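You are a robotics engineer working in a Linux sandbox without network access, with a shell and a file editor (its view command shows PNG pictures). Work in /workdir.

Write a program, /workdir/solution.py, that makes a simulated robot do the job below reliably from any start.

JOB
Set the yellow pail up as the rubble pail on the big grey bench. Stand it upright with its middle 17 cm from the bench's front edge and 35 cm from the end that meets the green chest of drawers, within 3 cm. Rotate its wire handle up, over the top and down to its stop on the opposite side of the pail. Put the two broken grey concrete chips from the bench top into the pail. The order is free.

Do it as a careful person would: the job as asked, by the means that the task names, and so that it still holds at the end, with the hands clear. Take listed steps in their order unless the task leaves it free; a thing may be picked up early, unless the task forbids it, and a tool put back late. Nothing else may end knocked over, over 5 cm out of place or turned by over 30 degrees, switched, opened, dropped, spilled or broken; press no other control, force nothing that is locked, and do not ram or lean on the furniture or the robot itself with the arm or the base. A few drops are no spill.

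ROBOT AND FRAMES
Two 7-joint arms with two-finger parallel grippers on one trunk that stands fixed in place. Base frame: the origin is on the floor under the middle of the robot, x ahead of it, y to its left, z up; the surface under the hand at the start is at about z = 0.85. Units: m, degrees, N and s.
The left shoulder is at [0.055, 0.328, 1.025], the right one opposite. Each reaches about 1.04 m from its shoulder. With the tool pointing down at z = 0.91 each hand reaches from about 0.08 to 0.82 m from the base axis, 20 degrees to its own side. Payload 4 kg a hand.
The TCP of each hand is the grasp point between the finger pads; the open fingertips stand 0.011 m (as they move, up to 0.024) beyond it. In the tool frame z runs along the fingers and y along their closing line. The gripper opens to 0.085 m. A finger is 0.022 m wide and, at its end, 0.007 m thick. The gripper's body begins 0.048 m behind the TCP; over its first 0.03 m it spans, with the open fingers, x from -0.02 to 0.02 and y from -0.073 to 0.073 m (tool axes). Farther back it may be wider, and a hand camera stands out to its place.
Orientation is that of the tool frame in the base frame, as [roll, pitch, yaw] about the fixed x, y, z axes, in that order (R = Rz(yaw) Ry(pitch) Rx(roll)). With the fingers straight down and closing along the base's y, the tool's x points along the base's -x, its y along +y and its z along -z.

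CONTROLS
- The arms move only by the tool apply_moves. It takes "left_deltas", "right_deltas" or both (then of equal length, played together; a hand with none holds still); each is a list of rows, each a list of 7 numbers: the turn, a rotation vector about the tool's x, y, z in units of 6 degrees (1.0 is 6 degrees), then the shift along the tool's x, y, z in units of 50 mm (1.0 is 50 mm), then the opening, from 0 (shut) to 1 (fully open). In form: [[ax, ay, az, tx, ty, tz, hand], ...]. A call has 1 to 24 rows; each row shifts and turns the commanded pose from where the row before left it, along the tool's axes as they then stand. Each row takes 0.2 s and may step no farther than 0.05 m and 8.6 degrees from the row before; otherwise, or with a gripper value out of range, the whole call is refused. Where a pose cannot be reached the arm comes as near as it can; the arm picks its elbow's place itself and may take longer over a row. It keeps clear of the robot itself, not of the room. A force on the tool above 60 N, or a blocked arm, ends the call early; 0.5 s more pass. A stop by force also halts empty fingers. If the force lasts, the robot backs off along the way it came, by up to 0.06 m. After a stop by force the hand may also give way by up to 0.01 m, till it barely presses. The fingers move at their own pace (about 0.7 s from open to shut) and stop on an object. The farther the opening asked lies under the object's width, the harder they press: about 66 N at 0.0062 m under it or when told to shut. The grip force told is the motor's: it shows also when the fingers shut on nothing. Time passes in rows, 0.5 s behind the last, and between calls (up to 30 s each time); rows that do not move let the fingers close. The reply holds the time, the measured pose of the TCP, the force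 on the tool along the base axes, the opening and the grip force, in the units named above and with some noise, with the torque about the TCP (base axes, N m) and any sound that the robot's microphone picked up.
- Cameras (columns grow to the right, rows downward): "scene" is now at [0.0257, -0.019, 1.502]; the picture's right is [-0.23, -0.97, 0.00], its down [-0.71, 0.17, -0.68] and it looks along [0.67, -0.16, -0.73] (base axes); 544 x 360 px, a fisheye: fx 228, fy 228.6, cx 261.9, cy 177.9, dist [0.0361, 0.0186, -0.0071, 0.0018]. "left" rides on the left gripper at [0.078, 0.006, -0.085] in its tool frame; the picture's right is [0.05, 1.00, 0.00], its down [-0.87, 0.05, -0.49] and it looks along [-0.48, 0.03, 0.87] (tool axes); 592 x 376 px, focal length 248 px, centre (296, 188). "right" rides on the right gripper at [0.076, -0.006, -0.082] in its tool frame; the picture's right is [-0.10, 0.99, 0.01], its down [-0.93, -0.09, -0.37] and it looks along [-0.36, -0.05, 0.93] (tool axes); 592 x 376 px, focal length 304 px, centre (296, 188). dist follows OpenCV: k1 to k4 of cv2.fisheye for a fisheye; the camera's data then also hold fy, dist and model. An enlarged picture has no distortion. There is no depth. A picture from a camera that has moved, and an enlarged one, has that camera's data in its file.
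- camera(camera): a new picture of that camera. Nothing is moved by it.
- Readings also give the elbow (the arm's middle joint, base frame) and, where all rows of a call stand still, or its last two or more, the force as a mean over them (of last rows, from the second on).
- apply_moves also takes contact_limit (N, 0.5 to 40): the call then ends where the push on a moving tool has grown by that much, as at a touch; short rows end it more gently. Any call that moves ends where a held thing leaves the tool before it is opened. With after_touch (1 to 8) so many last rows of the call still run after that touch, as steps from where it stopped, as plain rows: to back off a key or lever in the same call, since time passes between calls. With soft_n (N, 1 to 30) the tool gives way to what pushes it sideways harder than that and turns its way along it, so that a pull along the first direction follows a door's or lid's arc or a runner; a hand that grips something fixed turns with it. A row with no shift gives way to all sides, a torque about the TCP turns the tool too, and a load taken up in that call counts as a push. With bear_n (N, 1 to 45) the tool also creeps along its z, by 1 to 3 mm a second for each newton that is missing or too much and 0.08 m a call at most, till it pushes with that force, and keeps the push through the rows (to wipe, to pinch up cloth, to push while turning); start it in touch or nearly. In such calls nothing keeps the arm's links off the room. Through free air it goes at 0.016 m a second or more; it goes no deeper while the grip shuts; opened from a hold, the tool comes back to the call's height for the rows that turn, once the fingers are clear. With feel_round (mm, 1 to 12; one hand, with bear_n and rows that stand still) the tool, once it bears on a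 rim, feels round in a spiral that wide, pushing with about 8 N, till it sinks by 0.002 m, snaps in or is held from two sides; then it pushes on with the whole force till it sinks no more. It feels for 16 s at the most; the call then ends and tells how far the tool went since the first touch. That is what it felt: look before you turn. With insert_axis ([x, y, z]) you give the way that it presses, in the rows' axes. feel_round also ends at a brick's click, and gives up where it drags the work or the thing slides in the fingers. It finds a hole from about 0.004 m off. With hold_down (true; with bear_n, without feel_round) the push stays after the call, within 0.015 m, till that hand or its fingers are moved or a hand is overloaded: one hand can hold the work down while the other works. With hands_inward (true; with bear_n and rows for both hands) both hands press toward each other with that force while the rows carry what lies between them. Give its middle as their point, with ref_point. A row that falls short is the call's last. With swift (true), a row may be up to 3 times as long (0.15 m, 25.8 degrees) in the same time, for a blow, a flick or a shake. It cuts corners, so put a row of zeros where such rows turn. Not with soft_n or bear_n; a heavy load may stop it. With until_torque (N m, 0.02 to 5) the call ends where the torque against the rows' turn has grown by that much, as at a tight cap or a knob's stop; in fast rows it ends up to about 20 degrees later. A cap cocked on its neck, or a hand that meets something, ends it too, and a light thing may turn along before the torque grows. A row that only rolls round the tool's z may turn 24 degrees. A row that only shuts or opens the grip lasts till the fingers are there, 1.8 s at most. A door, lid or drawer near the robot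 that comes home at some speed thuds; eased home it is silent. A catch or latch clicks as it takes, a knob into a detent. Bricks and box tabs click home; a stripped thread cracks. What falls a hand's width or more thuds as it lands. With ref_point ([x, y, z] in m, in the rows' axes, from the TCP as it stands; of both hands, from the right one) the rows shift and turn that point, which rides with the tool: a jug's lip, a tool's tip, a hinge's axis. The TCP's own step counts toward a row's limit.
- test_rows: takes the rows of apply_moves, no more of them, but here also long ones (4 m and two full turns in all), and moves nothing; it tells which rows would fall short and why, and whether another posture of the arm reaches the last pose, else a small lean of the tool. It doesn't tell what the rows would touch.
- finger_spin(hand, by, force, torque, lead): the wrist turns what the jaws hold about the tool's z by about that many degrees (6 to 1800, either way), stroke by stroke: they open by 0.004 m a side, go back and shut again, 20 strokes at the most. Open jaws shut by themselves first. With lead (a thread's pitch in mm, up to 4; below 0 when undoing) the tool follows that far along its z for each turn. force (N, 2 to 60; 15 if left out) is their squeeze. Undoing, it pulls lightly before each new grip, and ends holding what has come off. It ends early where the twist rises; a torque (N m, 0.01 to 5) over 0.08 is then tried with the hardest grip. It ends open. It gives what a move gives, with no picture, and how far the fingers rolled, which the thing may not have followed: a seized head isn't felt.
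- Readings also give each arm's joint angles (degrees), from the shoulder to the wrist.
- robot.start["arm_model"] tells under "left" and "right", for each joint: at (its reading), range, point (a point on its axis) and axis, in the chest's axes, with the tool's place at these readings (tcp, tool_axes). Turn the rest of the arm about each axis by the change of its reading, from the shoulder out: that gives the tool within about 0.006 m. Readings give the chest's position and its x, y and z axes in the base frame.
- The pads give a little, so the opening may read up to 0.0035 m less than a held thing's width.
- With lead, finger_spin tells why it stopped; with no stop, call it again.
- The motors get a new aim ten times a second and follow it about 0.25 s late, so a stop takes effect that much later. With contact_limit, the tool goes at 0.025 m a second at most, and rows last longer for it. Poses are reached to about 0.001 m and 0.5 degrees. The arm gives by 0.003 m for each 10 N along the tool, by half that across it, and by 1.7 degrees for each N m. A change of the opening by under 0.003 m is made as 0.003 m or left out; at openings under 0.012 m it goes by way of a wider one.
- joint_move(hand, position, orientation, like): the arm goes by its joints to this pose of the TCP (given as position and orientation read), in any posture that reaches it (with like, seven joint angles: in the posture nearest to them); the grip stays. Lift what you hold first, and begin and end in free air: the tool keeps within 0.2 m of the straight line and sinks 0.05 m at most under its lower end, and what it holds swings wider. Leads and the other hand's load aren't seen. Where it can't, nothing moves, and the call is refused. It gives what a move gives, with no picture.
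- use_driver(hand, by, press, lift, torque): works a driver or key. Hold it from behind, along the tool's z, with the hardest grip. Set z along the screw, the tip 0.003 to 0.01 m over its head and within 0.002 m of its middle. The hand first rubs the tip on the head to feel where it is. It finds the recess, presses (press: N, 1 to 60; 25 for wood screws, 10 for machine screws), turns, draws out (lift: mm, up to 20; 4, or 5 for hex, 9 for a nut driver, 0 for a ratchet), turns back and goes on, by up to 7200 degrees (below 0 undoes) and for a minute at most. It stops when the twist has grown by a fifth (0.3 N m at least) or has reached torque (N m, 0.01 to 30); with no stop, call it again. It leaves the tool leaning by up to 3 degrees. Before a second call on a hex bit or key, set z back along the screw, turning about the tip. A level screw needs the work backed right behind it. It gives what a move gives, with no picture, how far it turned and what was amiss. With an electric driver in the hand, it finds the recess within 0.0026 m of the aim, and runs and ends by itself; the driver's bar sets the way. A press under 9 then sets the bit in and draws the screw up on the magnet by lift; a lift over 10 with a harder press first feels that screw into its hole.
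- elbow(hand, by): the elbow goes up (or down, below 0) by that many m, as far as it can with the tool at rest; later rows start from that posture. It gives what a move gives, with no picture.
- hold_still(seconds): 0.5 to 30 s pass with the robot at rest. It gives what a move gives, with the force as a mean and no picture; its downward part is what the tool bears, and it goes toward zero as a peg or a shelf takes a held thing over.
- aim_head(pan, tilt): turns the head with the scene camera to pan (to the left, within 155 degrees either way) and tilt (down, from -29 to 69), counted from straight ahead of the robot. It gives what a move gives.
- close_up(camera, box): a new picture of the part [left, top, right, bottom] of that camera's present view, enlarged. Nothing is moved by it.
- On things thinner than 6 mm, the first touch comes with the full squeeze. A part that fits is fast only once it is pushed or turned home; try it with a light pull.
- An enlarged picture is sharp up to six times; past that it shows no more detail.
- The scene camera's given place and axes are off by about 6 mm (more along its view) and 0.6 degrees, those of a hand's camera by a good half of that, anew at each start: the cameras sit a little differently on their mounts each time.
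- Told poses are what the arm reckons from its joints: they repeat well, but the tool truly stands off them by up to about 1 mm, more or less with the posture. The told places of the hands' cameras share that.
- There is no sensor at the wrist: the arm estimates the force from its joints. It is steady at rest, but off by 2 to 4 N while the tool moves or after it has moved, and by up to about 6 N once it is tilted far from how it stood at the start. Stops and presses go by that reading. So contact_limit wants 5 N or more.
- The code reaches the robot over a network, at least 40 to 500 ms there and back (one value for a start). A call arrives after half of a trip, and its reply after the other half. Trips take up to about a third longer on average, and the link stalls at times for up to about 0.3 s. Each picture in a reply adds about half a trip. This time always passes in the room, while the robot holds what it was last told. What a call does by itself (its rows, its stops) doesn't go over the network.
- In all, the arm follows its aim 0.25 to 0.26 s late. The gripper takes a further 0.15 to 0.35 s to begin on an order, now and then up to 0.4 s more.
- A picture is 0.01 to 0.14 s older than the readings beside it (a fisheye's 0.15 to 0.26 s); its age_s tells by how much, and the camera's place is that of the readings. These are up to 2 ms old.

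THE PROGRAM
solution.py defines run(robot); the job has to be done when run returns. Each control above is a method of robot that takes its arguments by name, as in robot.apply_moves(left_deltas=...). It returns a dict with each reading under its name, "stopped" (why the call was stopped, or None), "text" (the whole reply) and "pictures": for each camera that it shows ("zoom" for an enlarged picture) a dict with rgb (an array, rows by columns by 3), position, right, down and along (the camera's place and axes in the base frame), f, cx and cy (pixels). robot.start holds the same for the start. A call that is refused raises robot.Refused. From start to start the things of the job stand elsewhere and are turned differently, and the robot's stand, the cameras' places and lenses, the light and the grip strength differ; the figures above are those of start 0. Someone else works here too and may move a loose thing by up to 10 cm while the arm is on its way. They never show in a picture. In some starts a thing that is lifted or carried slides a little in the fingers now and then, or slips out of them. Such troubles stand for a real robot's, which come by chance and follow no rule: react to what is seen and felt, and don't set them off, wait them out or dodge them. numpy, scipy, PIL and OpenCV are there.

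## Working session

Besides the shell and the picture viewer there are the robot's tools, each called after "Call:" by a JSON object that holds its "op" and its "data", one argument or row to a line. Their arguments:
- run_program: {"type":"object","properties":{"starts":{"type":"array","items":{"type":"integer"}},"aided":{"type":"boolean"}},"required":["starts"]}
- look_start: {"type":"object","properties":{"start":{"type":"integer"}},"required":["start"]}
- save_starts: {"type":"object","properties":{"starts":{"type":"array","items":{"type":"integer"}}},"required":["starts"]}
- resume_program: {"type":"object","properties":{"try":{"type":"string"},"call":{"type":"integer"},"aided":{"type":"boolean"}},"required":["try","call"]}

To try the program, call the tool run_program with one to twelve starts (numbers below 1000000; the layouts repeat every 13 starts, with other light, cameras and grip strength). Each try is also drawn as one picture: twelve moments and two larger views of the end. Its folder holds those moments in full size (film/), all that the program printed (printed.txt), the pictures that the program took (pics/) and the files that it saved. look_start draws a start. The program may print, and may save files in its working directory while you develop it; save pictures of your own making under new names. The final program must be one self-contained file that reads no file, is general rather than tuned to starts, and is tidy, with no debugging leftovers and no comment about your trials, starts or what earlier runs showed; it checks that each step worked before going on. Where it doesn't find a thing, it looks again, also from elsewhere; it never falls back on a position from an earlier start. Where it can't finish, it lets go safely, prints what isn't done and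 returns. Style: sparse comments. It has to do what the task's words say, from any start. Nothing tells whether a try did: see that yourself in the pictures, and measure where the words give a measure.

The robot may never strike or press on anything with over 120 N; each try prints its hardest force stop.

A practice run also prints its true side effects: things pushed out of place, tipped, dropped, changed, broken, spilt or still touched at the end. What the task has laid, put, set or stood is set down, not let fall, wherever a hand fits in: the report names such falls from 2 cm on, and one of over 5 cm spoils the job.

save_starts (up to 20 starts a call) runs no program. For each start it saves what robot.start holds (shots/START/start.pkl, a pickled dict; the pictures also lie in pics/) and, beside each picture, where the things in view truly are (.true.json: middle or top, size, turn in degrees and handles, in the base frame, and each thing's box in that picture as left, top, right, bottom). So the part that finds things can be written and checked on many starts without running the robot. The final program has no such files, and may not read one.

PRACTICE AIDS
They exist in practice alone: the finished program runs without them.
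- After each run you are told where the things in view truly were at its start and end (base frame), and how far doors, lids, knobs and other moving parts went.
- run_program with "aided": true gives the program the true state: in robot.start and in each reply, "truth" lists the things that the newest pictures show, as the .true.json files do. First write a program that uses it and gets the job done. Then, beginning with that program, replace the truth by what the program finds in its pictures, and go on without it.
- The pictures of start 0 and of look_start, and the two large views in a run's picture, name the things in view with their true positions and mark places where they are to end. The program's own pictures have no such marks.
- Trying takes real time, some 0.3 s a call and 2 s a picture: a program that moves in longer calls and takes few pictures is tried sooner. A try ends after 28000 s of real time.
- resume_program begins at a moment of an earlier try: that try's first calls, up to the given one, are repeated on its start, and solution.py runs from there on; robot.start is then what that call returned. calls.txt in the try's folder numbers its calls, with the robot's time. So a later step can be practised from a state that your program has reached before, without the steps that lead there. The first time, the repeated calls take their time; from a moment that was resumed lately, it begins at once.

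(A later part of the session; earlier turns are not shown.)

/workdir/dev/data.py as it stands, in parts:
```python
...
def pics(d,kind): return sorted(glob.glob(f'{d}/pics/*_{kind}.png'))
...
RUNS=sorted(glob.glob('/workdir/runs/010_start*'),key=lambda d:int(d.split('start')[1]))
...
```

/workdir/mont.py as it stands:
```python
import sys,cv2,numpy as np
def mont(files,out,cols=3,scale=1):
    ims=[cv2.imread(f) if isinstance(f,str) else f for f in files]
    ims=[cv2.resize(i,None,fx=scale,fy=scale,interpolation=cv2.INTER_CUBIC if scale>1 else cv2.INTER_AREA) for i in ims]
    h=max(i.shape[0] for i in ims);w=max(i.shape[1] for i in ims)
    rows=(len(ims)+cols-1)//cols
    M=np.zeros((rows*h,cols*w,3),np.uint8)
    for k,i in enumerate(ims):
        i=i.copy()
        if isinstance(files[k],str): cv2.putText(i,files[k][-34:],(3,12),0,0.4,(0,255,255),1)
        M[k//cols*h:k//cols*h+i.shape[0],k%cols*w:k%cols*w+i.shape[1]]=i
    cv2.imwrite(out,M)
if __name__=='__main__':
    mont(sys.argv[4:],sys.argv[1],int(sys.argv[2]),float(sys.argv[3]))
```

```bash
cd /workdir && cat dev/spy.py dev/pail.py dev/shape.py dev/bench.py dev/chips.py dev/data.py dev/t5.py
```

```text
# ---- development only
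class Spy:
    def __init__(self, robot):
        self.robot = robot; self.start = robot.start; self.Refused = robot.Refused
        self.file = open('log.txt', 'w'); self.n = 0; self.T = {}
        self.take(robot.start)
    def say(self, *a):
        print(*a, file=self.file, flush=True)
    def take(self, r):
        new = {}
        for t in r.get('truth') or []:
            new.setdefault(t['name'] + (str(t['size'][0]) if t['name'] == 'concrete chip' else ''), t)
        self.T.update(new)
        return new
    def __getattr__(self, name):
        def call(**k):
            self.n += 1
            try:
                r = getattr(self.robot, name)(**k)
            except self.Refused as e:
                self.say(self.n, name, 'REFUSED', e); raise
            new = self.take(r)
            h = k.get('hand') or next((s for s in ('left', 'right') if s + '_deltas' in k), None)
            if h and 'clock' in r:
                std = ('clock', 'left_', 'right_', 'chest', 'head pan')
                extra = [l for l in r['text'].split('\n') if not l.startswith(std) and 'allow a turn' not in l]
                self.say(self.n, r['clock'], name[:5], h[0], [round(v, 3) for v in r[h + '_position']], 'F', r[h + '_contact_force'], 'w', r[h + '_width'], 'q', [round(v) for v in r[h + '_joint angles']], extra or '', r['stopped'] or '')
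            elif name in ('camera', 'close_up'):
                b = new.get('bucket', {}); g = new.get('second bucket handle', {})
                self.say(self.n, name, k['camera'], *(['T', b.get('centre'), b.get('yaw'), b.get('tilt'), g.get('now')] if b else []))
                if self.T:
                    import json
                    json.dump(self.T, open('truth_%03d.json' % self.n, 'w'))
            return r
        return call

# ---------------------------------------------------------------- seeing the pail

def yellowness(rgb):
    """Share and amount of yellow in each pixel, with the picture's colour cast taken out."""
    c = cv2.GaussianBlur(rgb.astype(np.float32), (0, 0), 0.8)
    dull = c[(c.min(2) > 0.68 * c.max(2)) & (c.min(2) > 50)]
    if len(dull) > 500:
        c /= np.median(dull / dull.mean(1, keepdims=True), axis=0)
    r, g, b = cv2.split(c)
    amount = (r + g) / 2 - b
    return amount / ((r + g) / 2 + 12) * ((g > 0.6 * r) & (g < 1.2 * r)), amount


def yellow_outline(view):
    """Rays to the edges of the big yellow patches."""
    share, amount = yellowness(view.rgb)
    mask = cv2.morphologyEx((share > 0.3).astype(np.uint8), cv2.MORPH_OPEN, np.ones((3, 3)))
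    patches = cv2.findContours(mask, cv2.RETR_EXTERNAL, cv2.CHAIN_APPROX_NONE)[0]
    band = np.zeros_like(mask)
    cv2.drawContours(band, [p for p in patches if cv2.contourArea(p) > 1500], -1, 1, 5)
    edges = cv2.Canny(np.clip(amount + 30, 0, 255).astype(np.uint8), 25, 60, L2gradient=True)
    pixels = np.argwhere((edges > 0) & (band > 0))[:, ::-1]
    return view.rays(np.random.default_rng(0).permutation(pixels)[:300].astype(float))
import sys; sys.path.insert(0,'dev')
from core import *; from data import *
np.set_printoptions(precision=4,suppress=True,linewidth=160)
exec(open('dev/pail.py').read())
def res(v,rays,cam,x,y,z,s,hd,sh):
    rf,rw,R,z1,z2,amp,wid,r2=sh
    Q=cv2.Rodrigues(cam[3:]@v.axes)[0]; d=rays@Q.T; e=v.eye+cam[:3]@v.axes
    zs=np.r_[np.linspace(0.008,0.9,14),z1,z2]; rs=np.r_[np.linspace(rf,rw,14),R,r2]
    t=(z+zs*s-e[2])/d[:,2:]
    p=e[:2]+t[...,None]*d[:,None,:2]-[x,y]
    r=span(p); a=wrap(bearing(p[:,-2:])-hd-180)
    rr=np.tile(rs,(len(d),1)); rr[:,-2:]+=amp*np.exp(-(a/wid)**2)
    k=abs(d[:,2:])/np.hypot(d[:,2:],(p*d[:,None,:2]).sum(-1)/r)
    return ((r-rr*s)*k/t).min(1)*v.focal[0]
D=[]
for d in RUNS:
    T=truth(d)['bucket']; c=np.array(T['centre'])
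    h='left' if d.endswith('t8') else 'right'
    vs=[View(pic(pics(d,'zoom')[0]),'scene')]+[View(pic(f),h) for f in pics(d,h)[1:4]]
    D.append(([(v,yellow_outline(v)) for v in vs],[c[0],c[1],T['foot_top_z'][0],T['size'][0],T['yaw']-90]))
SG=np.array([[.004,.004,.007,.007,.007,.007],[.0022,.0022,.004,.004,.004,.004]])
def one(x,dd,sh,pose):
    cams=x.reshape(2,6)*SG
    return np.concatenate([res(v,r,cams[int(v.camera!='scene')],*pose,sh) for v,r in dd]+[np.tile(x*0.25,16)])
sh=np.array([0.365,0.46,0.49,0.915,0.942,0.04,14,0.485]); X=np.zeros((len(D),12))
from scipy.sparse import lil_matrix
def allr(p): return np.concatenate([one(p[8+12*i:20+12*i],dd,p[:8],pose) for i,(dd,pose) in enumerate(D)])
n=[len(one(X[0],dd,sh,pose)) for dd,pose in D]; S=lil_matrix((sum(n),8+X.size)); S[:,:8]=1; o=0
for i,k in enumerate(n): S[o:o+k,8+12*i:20+12*i]=1; o+=k
r=least_squares(allr,np.r_[sh,X.ravel()],loss='cauchy',jac_sparsity=S,x_scale=np.r_[[.01]*6,3,.01,np.ones(X.size)],max_nfev=40)
sh=r.x[:8]; print(sh,np.median(abs(r.fun))); C=r.x[8:].reshape(-1,2,6)*SG*1000; print(C.std(0),C.mean(0))
for sel in ([0,1,3],[0,2]):
  print(sel)
  for dd,pose in D:
    dd=[dd[i] for i in sel]; sc=np.array([.001,.001,.001,.001,1])
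    f=lambda p: np.r_[one(p[5:],dd,sh,pose+p[:5]*sc),np.full(16,(pose[2]+p[2]*.001-.847)/.006/4)]
    r=least_squares(f,np.r_[4,-4,3,3,5,np.zeros(12)],loss='cauchy')
    print(r.x[:5].round(1),end=' ')

# ---------------------------------------------------------------- seeing the bench

@dataclass
class Bench:
    corner: np.ndarray  # on the top, where the front edge meets the chest of drawers
    inward: float  # bearing from the front edge to the back

    def point(self, along, deep):
        return (self.corner + np.multiply.outer(along, heading(self.inward - 90))
                + np.multiply.outer(deep, heading(self.inward)))

    def local(self, p):
        return (p - self.corner) @ heading(self.inward - 90), (p - self.corner) @ heading(self.inward)

    def holds(self, p, margin=0.0):
        along, deep = self.local(p)
        return (along > margin) & (along < 1.8 - margin) & (deep > margin) & (deep < 0.72 - margin)


def find_bench(views, pail_foot):
    """The corner where a long dark-to-grey edge meets a green-to-grey one at a right angle."""
    cell, slab = 0.004, 0.03
    steps = np.arange(-1.5, 1.5, cell)
    n = len(steps)
    origin = pail_foot[2] * UP
    grid = Bench(origin, 0.0).point(*np.meshgrid(steps, steps))
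    weights = [np.maximum(unit(grid - v.eye) @ v.axes[2], 0.05)[..., None] ** 12 for v in views]
    plan = sum(w * v.sample(v.rgb, grid) for v, w in zip(views, weights)) / sum(weights)
    r, g, b = cv2.split(np.log(plan + 10).astype(np.float32))
    layers = cv2.merge([(r + g + b) / 3, g - 0.65 * r - 0.35 * b])

    def best_corner(inward):
        turned = cv2.warpAffine(layers, cv2.getRotationMatrix2D((n / 2, n / 2), inward, 1), (n, n))
        light, green = cv2.blur(turned[..., 0], (3, 1)), cv2.blur(turned[..., 1], (3, 5))
        front = np.tanh(np.maximum(np.roll(light, -1, 0) - np.roll(light, 1, 0), 0) / 0.4)
        seam = sum(np.clip(np.roll(green, k, 1) - np.roll(green, -k, 1), 0, top) / top
                   for k, top in ((2, 0.15), (8, 0.07))) / 2
        score = cv2.blur(front, (280, 1), anchor=(0, 0)) * cv2.blur(seam, (1, 130), anchor=(0, 0))
        along, deep = Bench(origin, inward).local(pail_foot)
        score *= np.outer((steps > max(deep - 0.7, 0.1)) & (steps < deep), steps < along)
        row, col = np.unravel_index(score.argmax(), score.shape)
        return score[row, col], inward, steps[col], steps[row]

    rough = max(best_corner(float(a)) for a in range(-90, 91, 2))[1]
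    score, inward, along, deep = max(best_corner(rough + a) for a in np.arange(-2, 2.1, 0.25))
    if score < 0.06:
        return None
    # The edge that stands out is the slab's lower one.
    frame, eye = Bench(origin, inward), views[0].eye
    deep += (deep - frame.local(eye)[1]) * slab / (eye[2] - origin[2])
    return Bench(frame.point(along, deep), inward)

# ---------------------------------------------------------------- seeing the chips

@dataclass
class Chip:
    middle: np.ndarray
    lengthwise: float  # bearing
    oblong: float  # 0 if round
    score: float


def find_chips(view, bench, level):
    """Grey, chip-sized clusters of sharp facet edges that lie alone on the bench, best first."""
    rgb = view.rgb.astype(np.float32)
    light = cv2.GaussianBlur(np.log(rgb.mean(2) + 10), (0, 0), 1.0)
    tint = np.log(cv2.GaussianBlur(rgb, (0, 0), 2) + 10)
    tint -= tint.mean(2, keepdims=True)
    gradient = (cv2.Sobel(light, -1, 1, 0) + 1j * cv2.Sobel(light, -1, 0, 1)) / 8
    slope = abs(gradient)
    pixels = np.dstack(np.indices(light.shape)[::-1]).astype(float)
    ground = view.on_level(pixels, level + 0.012)
    yellow = cv2.dilate((yellowness(view.rgb)[0] > 0.4).astype(np.uint8), np.ones((9, 9))) > 0
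    usable = bench.holds(ground, 0.002) & ~yellow
    plain = usable & (cv2.blur(slope, (15, 15)) < 0.025) & (light > np.log(55))
    if plain.sum() < 2000:
        return []
    sharp = np.clip((slope - 0.018 - np.median(slope[plain])) / 0.04, 0, 1) * usable
    bench_light, bench_tint = np.median(light[plain]), np.median(tint[plain], 0)
    metres = ((ground - view.eye) @ view.axes[2]) / view.focal[0]
    reach = 0.012 / np.median(metres[plain])
    dense = cv2.GaussianBlur(sharp, (0, 0), reach)
    chips = []
    for spot in np.argwhere((dense == ndimage.maximum_filter(dense, int(2 * reach))) & (dense > 0.05) & usable):
        size = metres[tuple(spot)]
        box = tuple(slice(max(k - int(0.055 / size), 0), k + int(0.055 / size) + 1) for k in spot)
        xy, edge, centre = pixels[box], sharp[box], spot[::-1].astype(float)
        for _ in range(3):
            inner = (span(xy - centre) * size < 0.026) & (edge > 0.3)
            if inner.sum() < 20:
                break
            shape = cv2.moments(cv2.convexHull(xy[inner].astype(np.float32)))
            centre = np.array([shape["m10"], shape["m01"]]) / max(shape["m00"], 1e-6)
        radius = span(xy - centre) * size
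        disc, ring = radius < 0.019, (radius > 0.029) & (radius < 0.04) & usable[box]
        cut = min(*centre, *(light.shape[::-1] - centre)) * size < 0.025
        if inner.sum() < 20 or cut or ring.sum() * size ** 2 < 0.0011:
            continue
        spread, axes = np.linalg.eigh(np.array([[shape["mu20"], shape["mu11"]], [shape["mu11"], shape["mu02"]]]))
        narrow, long = 4 * size * np.sqrt(abs(spread) / shape["m00"])
        around = np.median(light[box][ring])
        dark, mid, bright = np.percentile(light[box][disc], [7, 50, 96]) - around
        other = np.mean((abs(light[box][ring] - around) > 0.25) | (edge[ring] > 0.6))
        colour = np.percentile(np.linalg.norm(tint[box][disc] - np.median(tint[box][ring], 0), axis=1), 70)
        odd = np.linalg.norm(np.median(tint[box][ring], 0) - bench_tint)
        a, b = view.on_level(np.array([centre, centre + axes[:, 1]]), level + 0.012)
        straight = abs(np.average(np.exp(2j * np.angle(gradient[box][inner])), weights=edge[inner]))
        DBG.append((a, [edge[disc].mean(), narrow, long, dark, mid, bright, other, colour, around - bench_light, odd, straight]))
    return chips
import glob,json,cv2,numpy as np,os
def pic(f):
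    p=json.load(open(f[:-4]+'.json')); p['rgb']=cv2.imread(f)[...,::-1]; return p
def pics(d,kind): return sorted(glob.glob(f'{d}/pics/*_{kind}.png'))
def truth(d): return json.load(open(sorted(glob.glob(d+'/truth_*.json'))[-1]))
RUNS=sorted(glob.glob('/workdir/runs/010_start*'),key=lambda d:int(d.split('start')[1]))
def _g(x,y,yaw):
    a=np.radians(yaw); return (x-.6*np.cos(a)+.24*np.sin(a), y-.6*np.sin(a)-.24*np.cos(a))
GOALS={0:(.592,.177),1:(.574,.314),2:(.577,.224),3:(.625,.266),5:(.534,.243),6:(.627,.292),7:(.564,.210),8:(.279,.546),10:(.624,.268),
 4:_g(.889,-.315,-85),9:_g(.849,-.326,-89),11:_g(.834,-.327,-86),12:_g(.822,-.403,-91)}
CHIPS={0:[(.659,-.113),(.619,-.217)],1:[(.829,.058),(.674,-.006)],2:[(.718,-.367),(.661,-.131)],3:[(.876,-.112),(.543,.062)],4:[(.773,.048),(.648,-.066)],5:[(.745,-.058),(.558,.007)],6:[(.831,.077),(.63,-.01)],7:[(.806,-.114),(.487,-.079)],8:[(.504,.431),(.305,.307)],9:[(.762,-.004),(.641,-.079)],10:[(.634,-.033),(.488,.087)],11:[(.845,-.071),(.633,-.085)],12:[(.67,-.013),(.609,.006)]}
INWARD={0:-5.25,1:5.25,2:-4,3:3.5,4:5.3,5:5,6:3,7:-1,8:40.5,9:1,10:.5,11:4.4,12:-1}

def run(robot):
    robot = Spy(robot)
    state = dict(robot.start)
    arms = [Arm(robot, state, n) for n in ('left', 'right')]
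    head = Head(robot, state)
    for a in arms:
        a.move([(at_height(a.pose[0], 1.22), a.pose[1])])
        a.swing_to(a.rest)
    for pan in (-50, 50, 0):
        head.look(at_height(0.7 * heading(pan), 0.85))
    T = robot.T
    P = T['bucket']; c = np.array(P['centre'])
    head.look(c); head.close_up(c, 0.25)
    a = min(arms, key=lambda a: span(c - a.shoulder))
    top = at_height(c, P['foot_top_z'][1])
    for spin in (-75, 0, 75):
        robot.say('view', a.travel(a.viewpoint(top, 0.3, spin, 10)))
        a.look()
    a.travel(a.rest)
    if 'main bench' in T:
        B = T['main bench']; along = heading(B['yaw']); inn = heading(B['yaw'] + 90)
        if inn @ B['top'] < 0: along, inn = -along, -inn
        corner = np.array(B['top']) - 0.92 * along - 0.38 * inn
    else:
        robot.say('no bench'); yaw = -90 if c[1] < 0 else -45
        along = heading(yaw); inn = heading(yaw + 90); corner = at_height(c, 0.85) - 0.9 * along - 0.15 * inn
    for u in (0.1, 0.45, 0.8):
        head.look(corner + u * along + 0.25 * inn)
        for v in (0.1, 0.4):
            head.close_up(corner + u * along + v * inn, 0.22)
    for k in [k for k in T if k.startswith('concrete chip')]:
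        p = np.array(T[k]['centre'])
        a = arms[0]
        robot.say('chip', a.travel(a.viewpoint(p, 0.46, 0, 0)))
        v = a.look()
        m = v.pixels(p)
        robot.close_up(camera=a.name, box=[int(x) for x in (*(m - 70), *(m + 70))])
```

```bash
cd /workdir && cat dev/base.py dev/t3.py dev/t4.py dev/tc.py dev/tb.py; ls runs/010_start0 runs/010_start0/pics; cat runs/010_start0/log.txt; cat runs/010_start0/truth_*.json | tail -c 6000 | head -c 100; python3 -c "
import json,glob
T=json.load(open(sorted(glob.glob('/workdir/runs/010_start0/truth_*.json'))[-1]))
for k,v in T.items(): print(k, {a:b for a,b in v.items() if a not in ('name','box')})
"
```

```text
import numpy as np
import cv2
from scipy.spatial.transform import Rotation

UP = np.array([0.0, 0.0, 1.0])
SIDE = {"left": 1, "right": -1}
JAW = 0.085


def unit(v):
    return np.asarray(v, float) / np.linalg.norm(v)


def heading(deg):
    return np.array([np.cos(np.radians(deg)), np.sin(np.radians(deg)), 0.0])


def bearing(v):
    return float(np.degrees(np.arctan2(v[1], v[0])))


def wrap(deg):
    return (deg + 180.0) % 360.0 - 180.0


def turn(axis, deg):
    return cv2.Rodrigues(unit(axis) * np.radians(deg))[0]


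def downward(deg):
    """Tool axes with the fingers down and the camera's side toward the bearing."""
    x = heading(deg)
    return np.column_stack([x, np.cross(-UP, x), -UP])


def between(a, b, step, degrees):
    rot = Rotation.from_matrix(a[1].T @ b[1]).as_rotvec()
    n = int(np.ceil(max(np.linalg.norm(b[0] - a[0]) / step, np.degrees(np.linalg.norm(rot)) / degrees, 1)))
    return [(a[0] + (b[0] - a[0]) * k / n, a[1] @ cv2.Rodrigues(rot * k / n)[0]) for k in range(1, n + 1)]


class Bot:
    def __init__(self, robot):
        self.robot = robot
        self.state = dict(robot.start)

    def note(self, reply):
        self.state.update(reply)
        return reply

    def pose(self, hand):
        return (np.array(self.state[hand + "_position"], float),
                Rotation.from_euler("xyz", self.state[hand + "_orientation"], degrees=True).as_matrix())

    def rows(self, hand, poses, width):
        p, R = self.pose(hand)
        rows = []
        for q, S in poses:
            rot = np.degrees(Rotation.from_matrix(R.T @ S).as_rotvec()) / 6
            rows.append([*map(float, rot), *map(float, R.T @ (q - p) / 0.05), float(np.clip(width / JAW, 0, 1))])
            p, R = q, S
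        return rows

    def go(self, hand, way, width, step=0.03, degrees=7.0, **options):
        poses = [self.pose(hand)]
        for pose in way:
            poses += between(poses[-1], pose, step, degrees)
        for k in range(1, len(poses), 24):
            reply = self.note(self.robot.apply_moves(**{hand + "_deltas": self.rows(hand, poses[k:k + 24], width)}, **options))
            self.log(hand, reply)
            if reply["stopped"]:
                return False
        return np.linalg.norm(self.pose(hand)[0] - way[-1][0]) < 0.008

    def grip(self, hand, width):
        reply = self.note(self.robot.apply_moves(**{hand + "_deltas": [[0] * 6 + [width / JAW]] * 3}))
        self.log(hand, reply)
        return reply[hand + "_width"]

    def swing(self, hand, pose, like):
        r = self.note(self.robot.joint_move(hand=hand, position=[float(v) for v in pose[0]], like=[float(v) for v in like],
                  orientation=[float(v) for v in Rotation.from_matrix(pose[1]).as_euler("xyz", degrees=True)]))
        self.log(hand, r)

    def log(self, h, r):
        std = ('clock', 'left_', 'right_', 'chest', 'head pan')
        extra = [l for l in r['text'].split('\n') if not l.startswith(std) and 'allow a turn' not in l]
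        print(r['clock'], h[0], r[h + '_position'], 'F', r[h + '_contact_force'], 'T', r[h + '_wrist_torque'], 'w', r[h + '_width'], r[h + '_finger_force'], 'q', [round(v) for v in r[h + '_joint angles']], extra or '')

    def truth(self, cam='scene'):
        r = self.robot.camera(camera=cam)
        T = {}
        for t in r['truth']:
            T.setdefault(t['name'], []).append(t)
        b = T.get('bucket', [{}])[0]; h = T.get('second bucket handle', [{}])[0]
        print('   TRUTH', b.get('centre'), b.get('yaw'), 'tilt', b.get('tilt'), b.get('foot_top_z'), 'handle', h.get('now'), h.get('handles'))
        return T

    def zoom(self, point, half=40):
        P = self.robot.camera(camera='scene')['pictures']['scene']
        d = np.asarray(point) - P['position']
        self.note(self.robot.aim_head(pan=bearing(d), tilt=float(min(69, np.degrees(np.arctan2(-d[2], np.hypot(*d[:2])))))))
        return self.robot.close_up(camera='scene', box=[P['cx'] - half, P['cy'] - half, P['cx'] + half, P['cy'] + half])

    def park(self, hand):
        s = SIDE[hand]
        p, R = self.pose(hand)
        if p[2] < 1.215:
            self.go(hand, [(np.array([p[0], p[1], 1.22]), R)], JAW)
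        self.swing(hand, (np.array([0.08, 0.72 * s, 1.22]), downward(87 * s)), [-87, 15, 0, 55, 0, 110, 0])

def fork(c, hd, ang, rad, off, lean, sgn):
    o = heading(hd); ax = np.cross(o, UP)
    Q = turn(ax, ang)
    r = Q @ o; n = Q @ UP
    fwd = ax * sgn
    z = -r * np.cos(np.radians(lean)) + fwd * np.sin(np.radians(lean))
    x = r * np.sin(np.radians(lean)) + fwd * np.cos(np.radians(lean))
    return c + r * rad + n * off, np.column_stack([x, np.cross(z, x), z])

def run(robot):
    b = Bot(robot)
    for h in SIDE: b.park(h)
    b.note(robot.aim_head(pan=0, tilt=42))
    T = b.truth()
    H = T['second bucket handle'][0]
    c = np.array(H['pivot']); g = np.array(H['handles'][0]); rad = np.linalg.norm(g - c); hd = bearing(g - c)
    h = 'right'; lean = 35; sgn = 1
    f = lambda a, dr, off: fork(c, hd, a, rad + dr, off, lean, sgn)
    p0, R0 = f(0, 0.05, 0.015)
    b.go(h, [(np.array([0.42, -0.5, 1.24]), turn([0, 1, 0], -20) @ downward(0)), (np.array([0.55, -0.1, 1.26]), turn([0, 1, 0], -30) @ downward(0)), (p0 + UP * 0.13, R0), (p0, R0)], 0.08)
    b.truth(h)

    b.go(h, [f(0, 0.013, 0.015)], 0.08, step=0.01)
    b.truth(h)
    b.go(h, [f(a, 0.013, 0.03) for a in (5, 10, 15, 20, 25, 30)], 0.08, step=0.01)
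    b.truth(h)
    b.go(h, [f(a, 0.013, 0.03) for a in (25, 20, 15)], 0.08, step=0.01)
    T = b.truth(h)
    if T['bucket'][0]['tilt'] > 2: return
    b.go(h, [f(a, 0.013, 0.03) for a in (20, 30)], 0.08, step=0.01)
    b.go(h, [f(35, 0.004, 0.0)], 0.03, step=0.005)
    b.truth(h)
    b.go(h, [f(a, 0.004, 0) for a in range(40, 91, 5)], 0.03)
    b.truth(h)
    for a0 in range(95, 156, 10):
        b.go(h, [f(a, 0.004, 0) for a in (a0, a0 + 5)], 0.03)
        b.truth(h)
    b.grip(h, 0.06)
    b.truth(h)

def run(robot):
    b = Bot(robot)
    b.log = lambda *a: None
    b.park('right')
    b.note(robot.aim_head(pan=0, tilt=42))
    h = 'right'
    first = True
    for depth, lean, taper, az in ((0.003, 20, 0, 55), (0.014, 20, 0, 55), (0.014, 20, 8, 55), (0.028, 20, 0, 55), (0.028, 20, 8, 55), (0.014, 40, 8, 55), (0.014, 10, 4, 0)):
        T = b.truth('scene' if first else h)
        P = T['bucket'][0]
        c = np.array(P['centre']); c[2] = P['foot_top_z'][1]; size = P['size'][0]
        hd = P['yaw'] - 90
        a = hd + 180 - az
        rim = c + heading(a) * (0.475 * size)
        R = downward(a + 90)
        R = turn(np.cross(R[:, 0], UP), lean) @ R
        R = turn(np.cross(UP, heading(a)), taper) @ R
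        print('== depth', depth, 'lean', lean, 'taper', taper, 'az', az)
        b.go(h, [(np.array([0.38, -0.6, 1.22]), R)] * first + [(rim + UP * 0.07, R)], 0.06)
        first = False
        T = b.truth(h)
        if np.linalg.norm(np.array(T['bucket'][0]['centre'])[:2] - c[:2]) > 0.01: continue
        b.go(h, [(rim - UP * depth, R)], 0.06, step=0.015)
        w = b.grip(h, 0)
        T = b.truth(h)
        print('w', w, b.state[h + '_finger_force'], 'r/size', np.linalg.norm(np.array(T['bucket'][0]['centre'])[:2] - b.pose(h)[0][:2]) / size)
        b.go(h, [(rim + UP * (0.07 - depth), R)], 0, step=0.008)
        r = b.note(robot.hold_still(seconds=3))
        print(r[h + '_contact_force'], r[h + '_wrist_torque'], r[h + '_width'])
        b.truth(h)
        b.go(h, [(rim - UP * (depth - 0.003), R)], 0, step=0.005)
        print(b.state[h + '_contact_force'])
        b.truth(h)
        b.grip(h, 0.05)
        b.go(h, [(rim + UP * 0.07, R)], 0.05)
import sys,time; sys.path.insert(0,'dev')
from core import *; from data import *
for f in ('pail','bench','chips'): exec(open(f'dev/{f}.py').read())
np.set_printoptions(precision=3,suppress=True,linewidth=170)
P=[];N=[];E=[];crops=[];pc=[]
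for d in RUNS:
    s=int(d.split('start')[1]); z=truth(d)['bucket']['foot_top_z'][0]
    b=Bench(at_height(GOALS[s],z),INWARD[s]); b=Bench(b.point(-.35,-.17),b.inward)
    for k,f in enumerate(pics(d,'zoom')):
        DBG=[]; v=View(pic(f),'scene'); find_chips(v,b,z)
        for a,ft in DBG:
            e=min((a[:2]-c for c in CHIPS[s]),key=span)
            if span(e)<.028: P.append(ft); E.append([k>6,*e]); pc.append(cv2.getRectSubPix(v.rgb,(110,110),tuple(v.pixels(a).tolist()))[...,::-1])
            else: N.append(ft); crops.append(cv2.getRectSubPix(v.rgb,(110,110),tuple(v.pixels(a).tolist()))[...,::-1])
P=np.array(P);N=np.array(N);E=np.array(E);print(len(P),len(N));print('edge narrow long dark mid bright other colour around odd');print(np.percentile(P,[0,5,50,95,100],axis=0))
print(E[E[:,0]==1,1:].mean(0),E[E[:,0]==1,1:].std(0),abs(E[E[:,0]==1,1:]).max(0),(E[:,0]==1).sum())

mu=np.array([.36,.032,.040,-.44,-.09,.13,0,.02,0,0,.15]); sd=np.array([.12,.005,.005,.16,.08,.1,.04,.025,.12,.015,.16])
dp=(((P-mu)/sd)**2).sum(1); dn=(((N-mu)/sd)**2).sum(1)
print(np.sort(dp)[-14:].round(1)); print(np.sort(dn)[:14].round(1))
print(P[np.argsort(-dp)[:4]]);print(N[np.argsort(dn)[:4]])
from mont import mont
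mont([pc[i] for i in np.argsort(-dp)[:10]]+[crops[i] for i in np.argsort(dn)[:10]],'v/a.png',10,1)
import sys,time; sys.path.insert(0,'dev')
from core import *; from data import *
exec(open('dev/bench.py').read().replace("    if score < 0.06","    print('score %.2f'%score,end=' ')\n    if score < 0.06"))
G={0:(.592,.177),1:(.574,.314),6:(.627,.292)}
for d in RUNS:
    T=truth(d); s=int(d.split('start')[1]); P=T['bucket']
    vs=[View(pic(f),'scene') for f in pics(d,'scene')[1:4]]
    t=time.time(); b=find_bench(vs,at_height(P['centre'],P['foot_top_z'][0])); t=time.time()-t
    g=G.get(s)
    if 'main bench' in T:
        B=T['main bench']; g=(np.array(B['top'])-.57*heading(B['yaw'])-.21*heading(B['yaw']+90))[:2]
    p=b.point(.35,.17)
    print(s,b.inward,p.round(3),None if g is None else (p[:2]-g).round(3),'%.1fs'%t)
runs/010_start0:
calls.txt
film
film.png
log.txt
pics
printed.txt
solution.py
truth_007.json
truth_010.json
truth_013.json
truth_016.json
truth_017.json
truth_019.json
truth_021.json
truth_023.json
truth_027.json
truth_028.json
truth_029.json
truth_032.json
truth_033.json
truth_034.json
truth_037.json
truth_038.json
truth_039.json
truth_042.json
truth_043.json
truth_045.json
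truth_046.json

runs/010_start0/pics:
000_left.json
000_left.png
000_right.json
000_right.png
000_scene.json
000_scene.png
009_scene.json
009_scene.png
012_scene.json
012_scene.png
015_scene.json
015_scene.png
018_scene.json
018_scene.png
019_zoom.json
019_zoom.png
021_right.json
021_right.png
024_right.json
024_right.png
026_right.json
026_right.png
031_scene.json
031_scene.png
032_zoom.json
032_zoom.png
033_zoom.json
033_zoom.png
036_scene.json
036_scene.png
037_zoom.json
037_zoom.png
038_zoom.json
038_zoom.png
041_scene.json
041_scene.png
042_zoom.json
042_zoom.png
043_zoom.json
043_zoom.png
047_left.json
047_left.png
048_zoom.json
048_zoom.png
051_left.json
051_left.png
052_zoom.json
052_zoom.png
1 1.2 apply l [0.374, 0.336, 1.22] F [-1.7, 1.5, -1.2] w 0.0853 q [-115, -17, -83, 72, -18, 109, -154]  
2 9.8 joint l [0.081, 0.72, 1.225] F [-1.1, 0.7, 0.2] w 0.0853 q [-87, 9, 0, 64, 0, 102, 0]  
3 11.5 apply r [0.499, -0.336, 1.22] F [0.3, 0.0, -1.3] w 0.0853 q [144, -33, 99, 51, 37, 118, 156]  
4 22.4 joint r [0.081, -0.72, 1.224] F [1.8, -0.5, 0.9] w 0.0853 q [-83, 9, 5, 64, -1, 102, 1]  
7 camera scene T [0.5, -0.403, 0.986] -12.0 0 93.0
10 camera scene T [0.5, -0.403, 0.986] -12.0 0 None
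13 camera scene T [0.5, -0.403, 0.986] -12.0 0 93.0
16 camera scene T [0.5, -0.403, 0.986] -12.0 0 93.0
17 close_up scene T [0.5, -0.403, 0.986] -12.0 0 93.0
18 40.4 apply r [0.446, -0.347, 1.309] F [-1.5, 0.0, -1.6] w 0.0853 q [-10, 7, -33, 57, 31, 108, -98]  
view True
19 camera right T [0.5, -0.403, 0.986] -12.0 0 93.0
20 44.5 apply r [0.421, -0.39, 1.308] F [-0.7, 0.0, -0.7] w 0.0853 q [-31, -9, -15, 72, -5, 88, 5]  
view True
21 camera right T [0.5, -0.403, 0.986] -12.0 0 93.0
22 48.6 apply r [0.43, -0.439, 1.31] F [-1.4, 0.8, -0.2] w 0.0853 q [-37, 5, -1, 58, -25, 106, 94]  
view True
23 camera right T [0.5, -0.403, 0.986] -12.0 0 93.0
24 54.4 apply r [0.08, -0.72, 1.225] F [0.4, 1.4, -1.1] w 0.0853 q [-61, 9, 34, 65, -6, 102, 6]  
no bench
27 camera scene T [0.5, -0.403, 0.986] -12.0 0 93.0
28 close_up scene T [0.5, -0.403, 0.986] -12.0 0 93.0
29 close_up scene T [0.5, -0.403, 0.986] -12.0 0 93.0
32 camera scene T [0.5, -0.403, 0.986] -12.0 0 93.0
33 close_up scene T [0.5, -0.403, 0.986] -12.0 0 93.0
34 close_up scene T [0.5, -0.403, 0.986] -12.0 0 93.0
37 camera scene T [0.5, -0.403, 0.986] -12.0 0 93.0
38 close_up scene T [0.5, -0.403, 0.986] -12.0 0 93.0
39 close_up scene T [0.5, -0.403, 0.986] -12.0 0 93.0
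40 70.9 apply l [0.619, 0.357, 1.208] F [-1.0, -0.3, -1.1] w 0.0853 q [-18, 23, -29, 54, 14, 86, -8]  
41 75.2 apply l [0.572, -0.048, 1.207] F [-1.2, -0.6, -0.2] w 0.0853 q [19, 30, -38, 48, 25, 79, -12]  
chip True
42 camera left T [0.5, -0.403, 0.986] -12.0 0 93.0
43 close_up left T [0.5, -0.403, 0.986] -12.0 0 93.0
44 77.3 apply l [0.542, -0.141, 1.206] F [-1.1, 0.0, -1.3] w 0.0853 q [32, 37, -37, 36, 28, 84, -10]  
chip True
45 camera left T [0.5, -0.403, 0.986] -12.0 0 93.0
46 close_up left T [0.5, -0.403, 0.986] -12.0 0 93.0
0.031, 0.025], "yaw": 96.0, "tilt": 0, "foot_top_z": [0.85, 0.875]}, "probe thermometer": {"name": "bucket {'centre': [0.5, -0.403, 0.986], 'size': [0.287, 0.283, 0.272], 'yaw': -12.0, 'tilt': 0, 'foot_top_z': [0.85, 1.122]}
second bucket handle {'centre': [0.473, -0.537, 1.094], 'handles': [[0.47, -0.55, 1.094]], 'moves': 'turns', 'axis': [0.98, -0.2, 0.0], 'pivot': [0.5, -0.403, 1.101], 'now': 93.0, 'shut_open': [93.0, -93.0]}
concrete chip0.039 {'centre': [0.659, -0.113, 0.862], 'size': [0.039, 0.031, 0.025], 'yaw': 96.0, 'tilt': 0, 'foot_top_z': [0.85, 0.875]}
probe thermometer {'centre': [0.397, -0.705, 0.86], 'size': [0.22, 0.036, 0.02], 'yaw': -107.0, 'tilt': 0, 'foot_top_z': [0.85, 0.87]}
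concrete chip0.033 {'centre': [0.619, -0.217, 0.862], 'size': [0.033, 0.027, 0.023], 'yaw': -10.0, 'tilt': 0, 'foot_top_z': [0.85, 0.873]}
rebound hammer plunger {'centre': [0.717, 0.189, 0.875], 'moves': 'slides', 'axis': [0.81, 0.59, 0.0], 'now': -0.0, 'shut_open': [0.0, 0.06]}
rebound hammer {'centre': [0.841, 0.278, 0.877], 'size': [0.24, 0.052, 0.054], 'yaw': -144.0, 'tilt': 0, 'foot_top_z': [0.85, 0.904]}
mould oil pot {'centre': [0.828, -0.157, 0.873], 'size': [0.08, 0.08, 0.045], 'yaw': -55.0, 'tilt': 0, 'foot_top_z': [0.85, 0.895]}
```

View /workdir/start0/pics/000_scene.png

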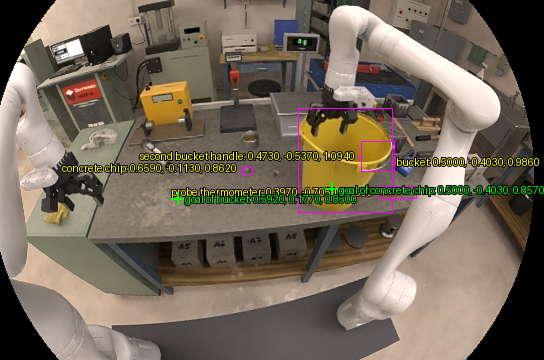

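```bash
cd /workdir && python3 -c "
import sys; sys.path.insert(0,'dev')
from data import *
from mont import mont
mont([pics(d,'scene')[3] for d in RUNS],'v/a.png',3,1)
"; cat runs/010_start0/calls.txt | head -20
```

```text
1 1.2 s apply_moves
2 9.8 s joint_move
3 11.5 s apply_moves
4 22.4 s joint_move
5 24.1 s aim_head
6 25.3 s hold_still
7 25.5 s camera
8 28.0 s aim_head
9 29.2 s hold_still
10 29.4 s camera
11 31.4 s aim_head
12 32.5 s hold_still
13 32.7 s camera
14 34.3 s aim_head
15 35.5 s hold_still
16 35.7 s camera
17 36.0 s close_up
18 40.4 s apply_moves
19 40.6 s camera
20 44.5 s apply_moves
```

View /workdir/v/a.png

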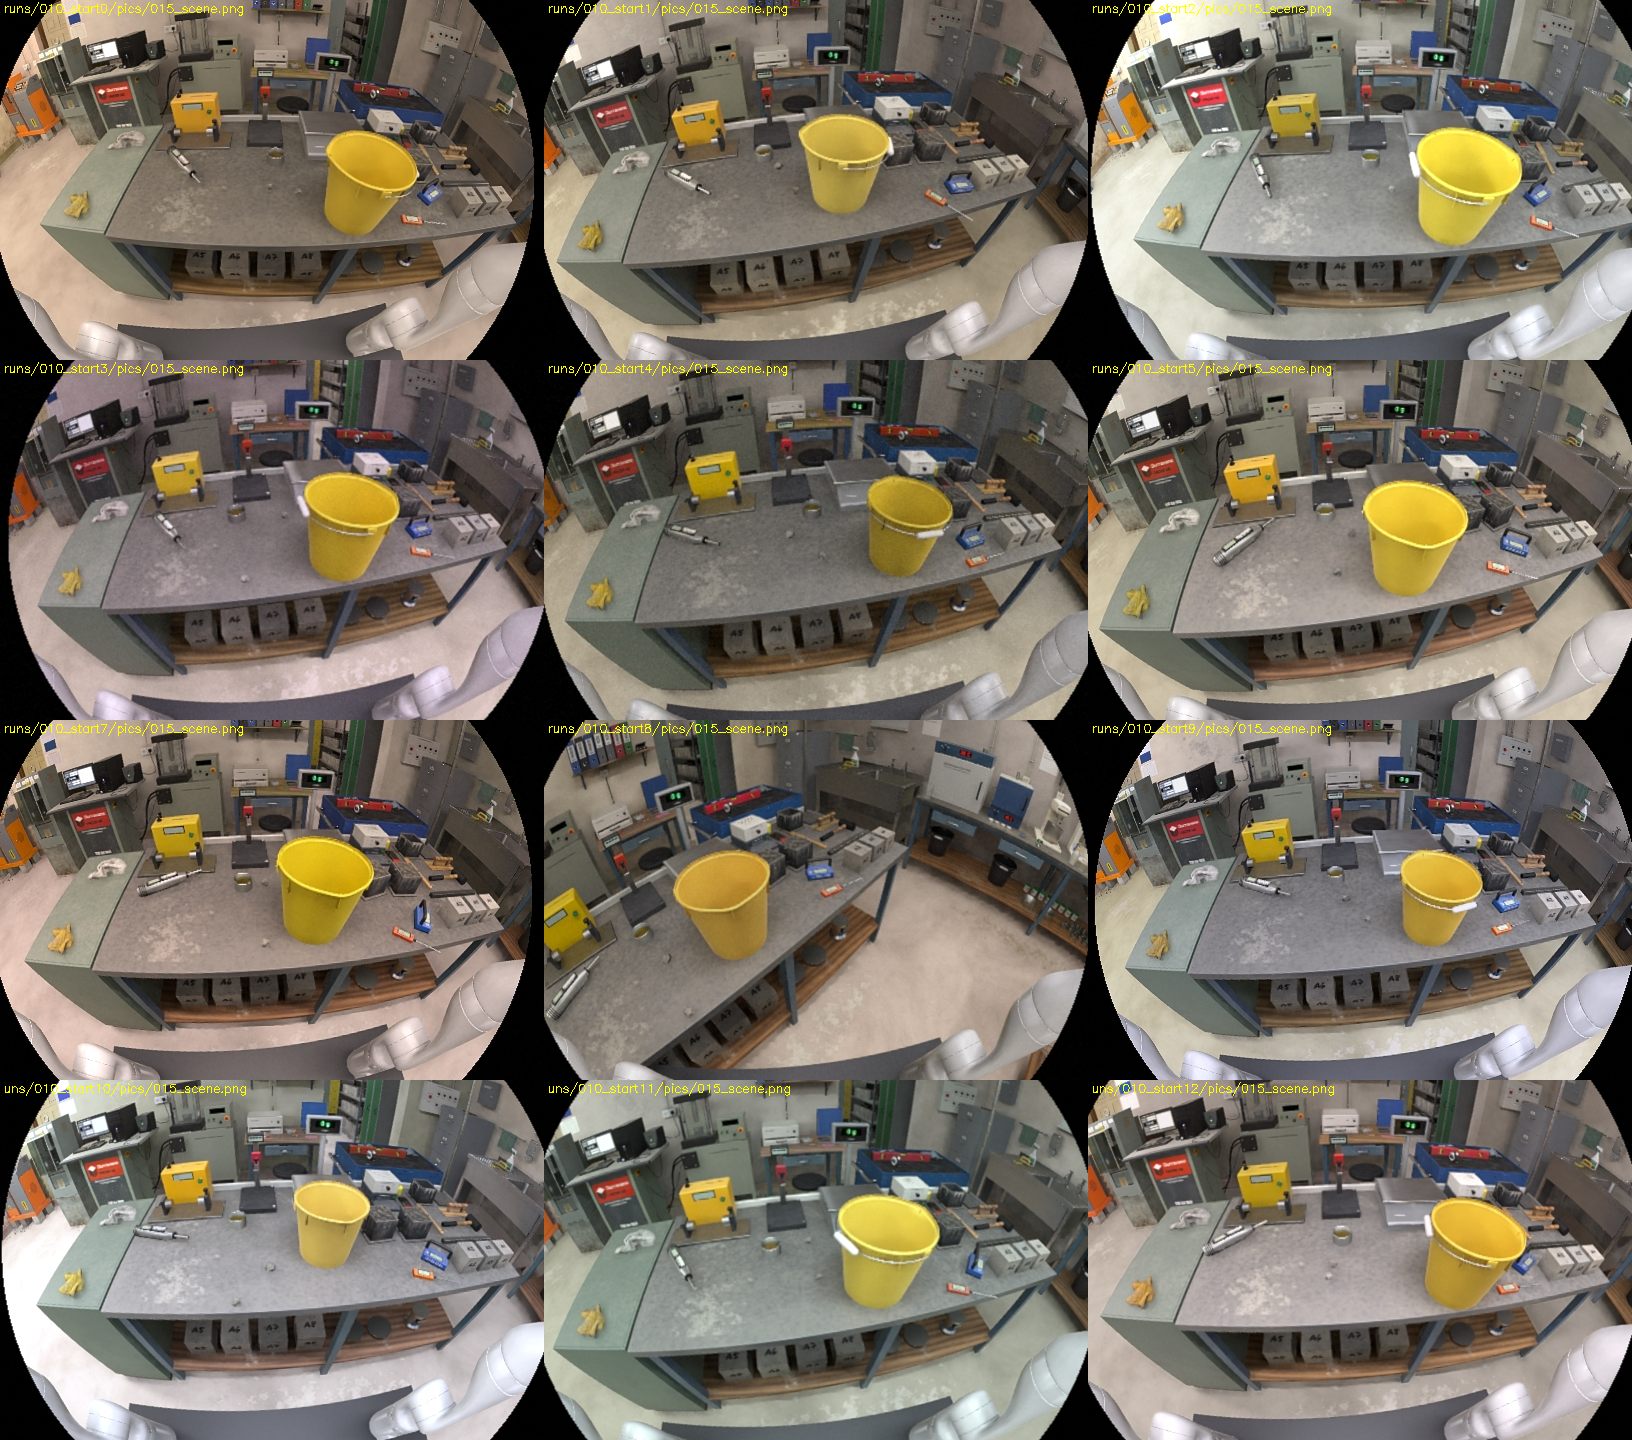

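```bash
cd /workdir && python3 -c "
import sys; sys.path.insert(0,'dev')
from data import *
from mont import mont
mont([pics(d,'right')[k] for d in [RUNS[2],RUNS[5]] for k in (1,2,3)]+[pics(RUNS[7],'left')[k] for k in (1,2,3)],'v/a.png',3,0.9)
"
```

```text
(no output)
```

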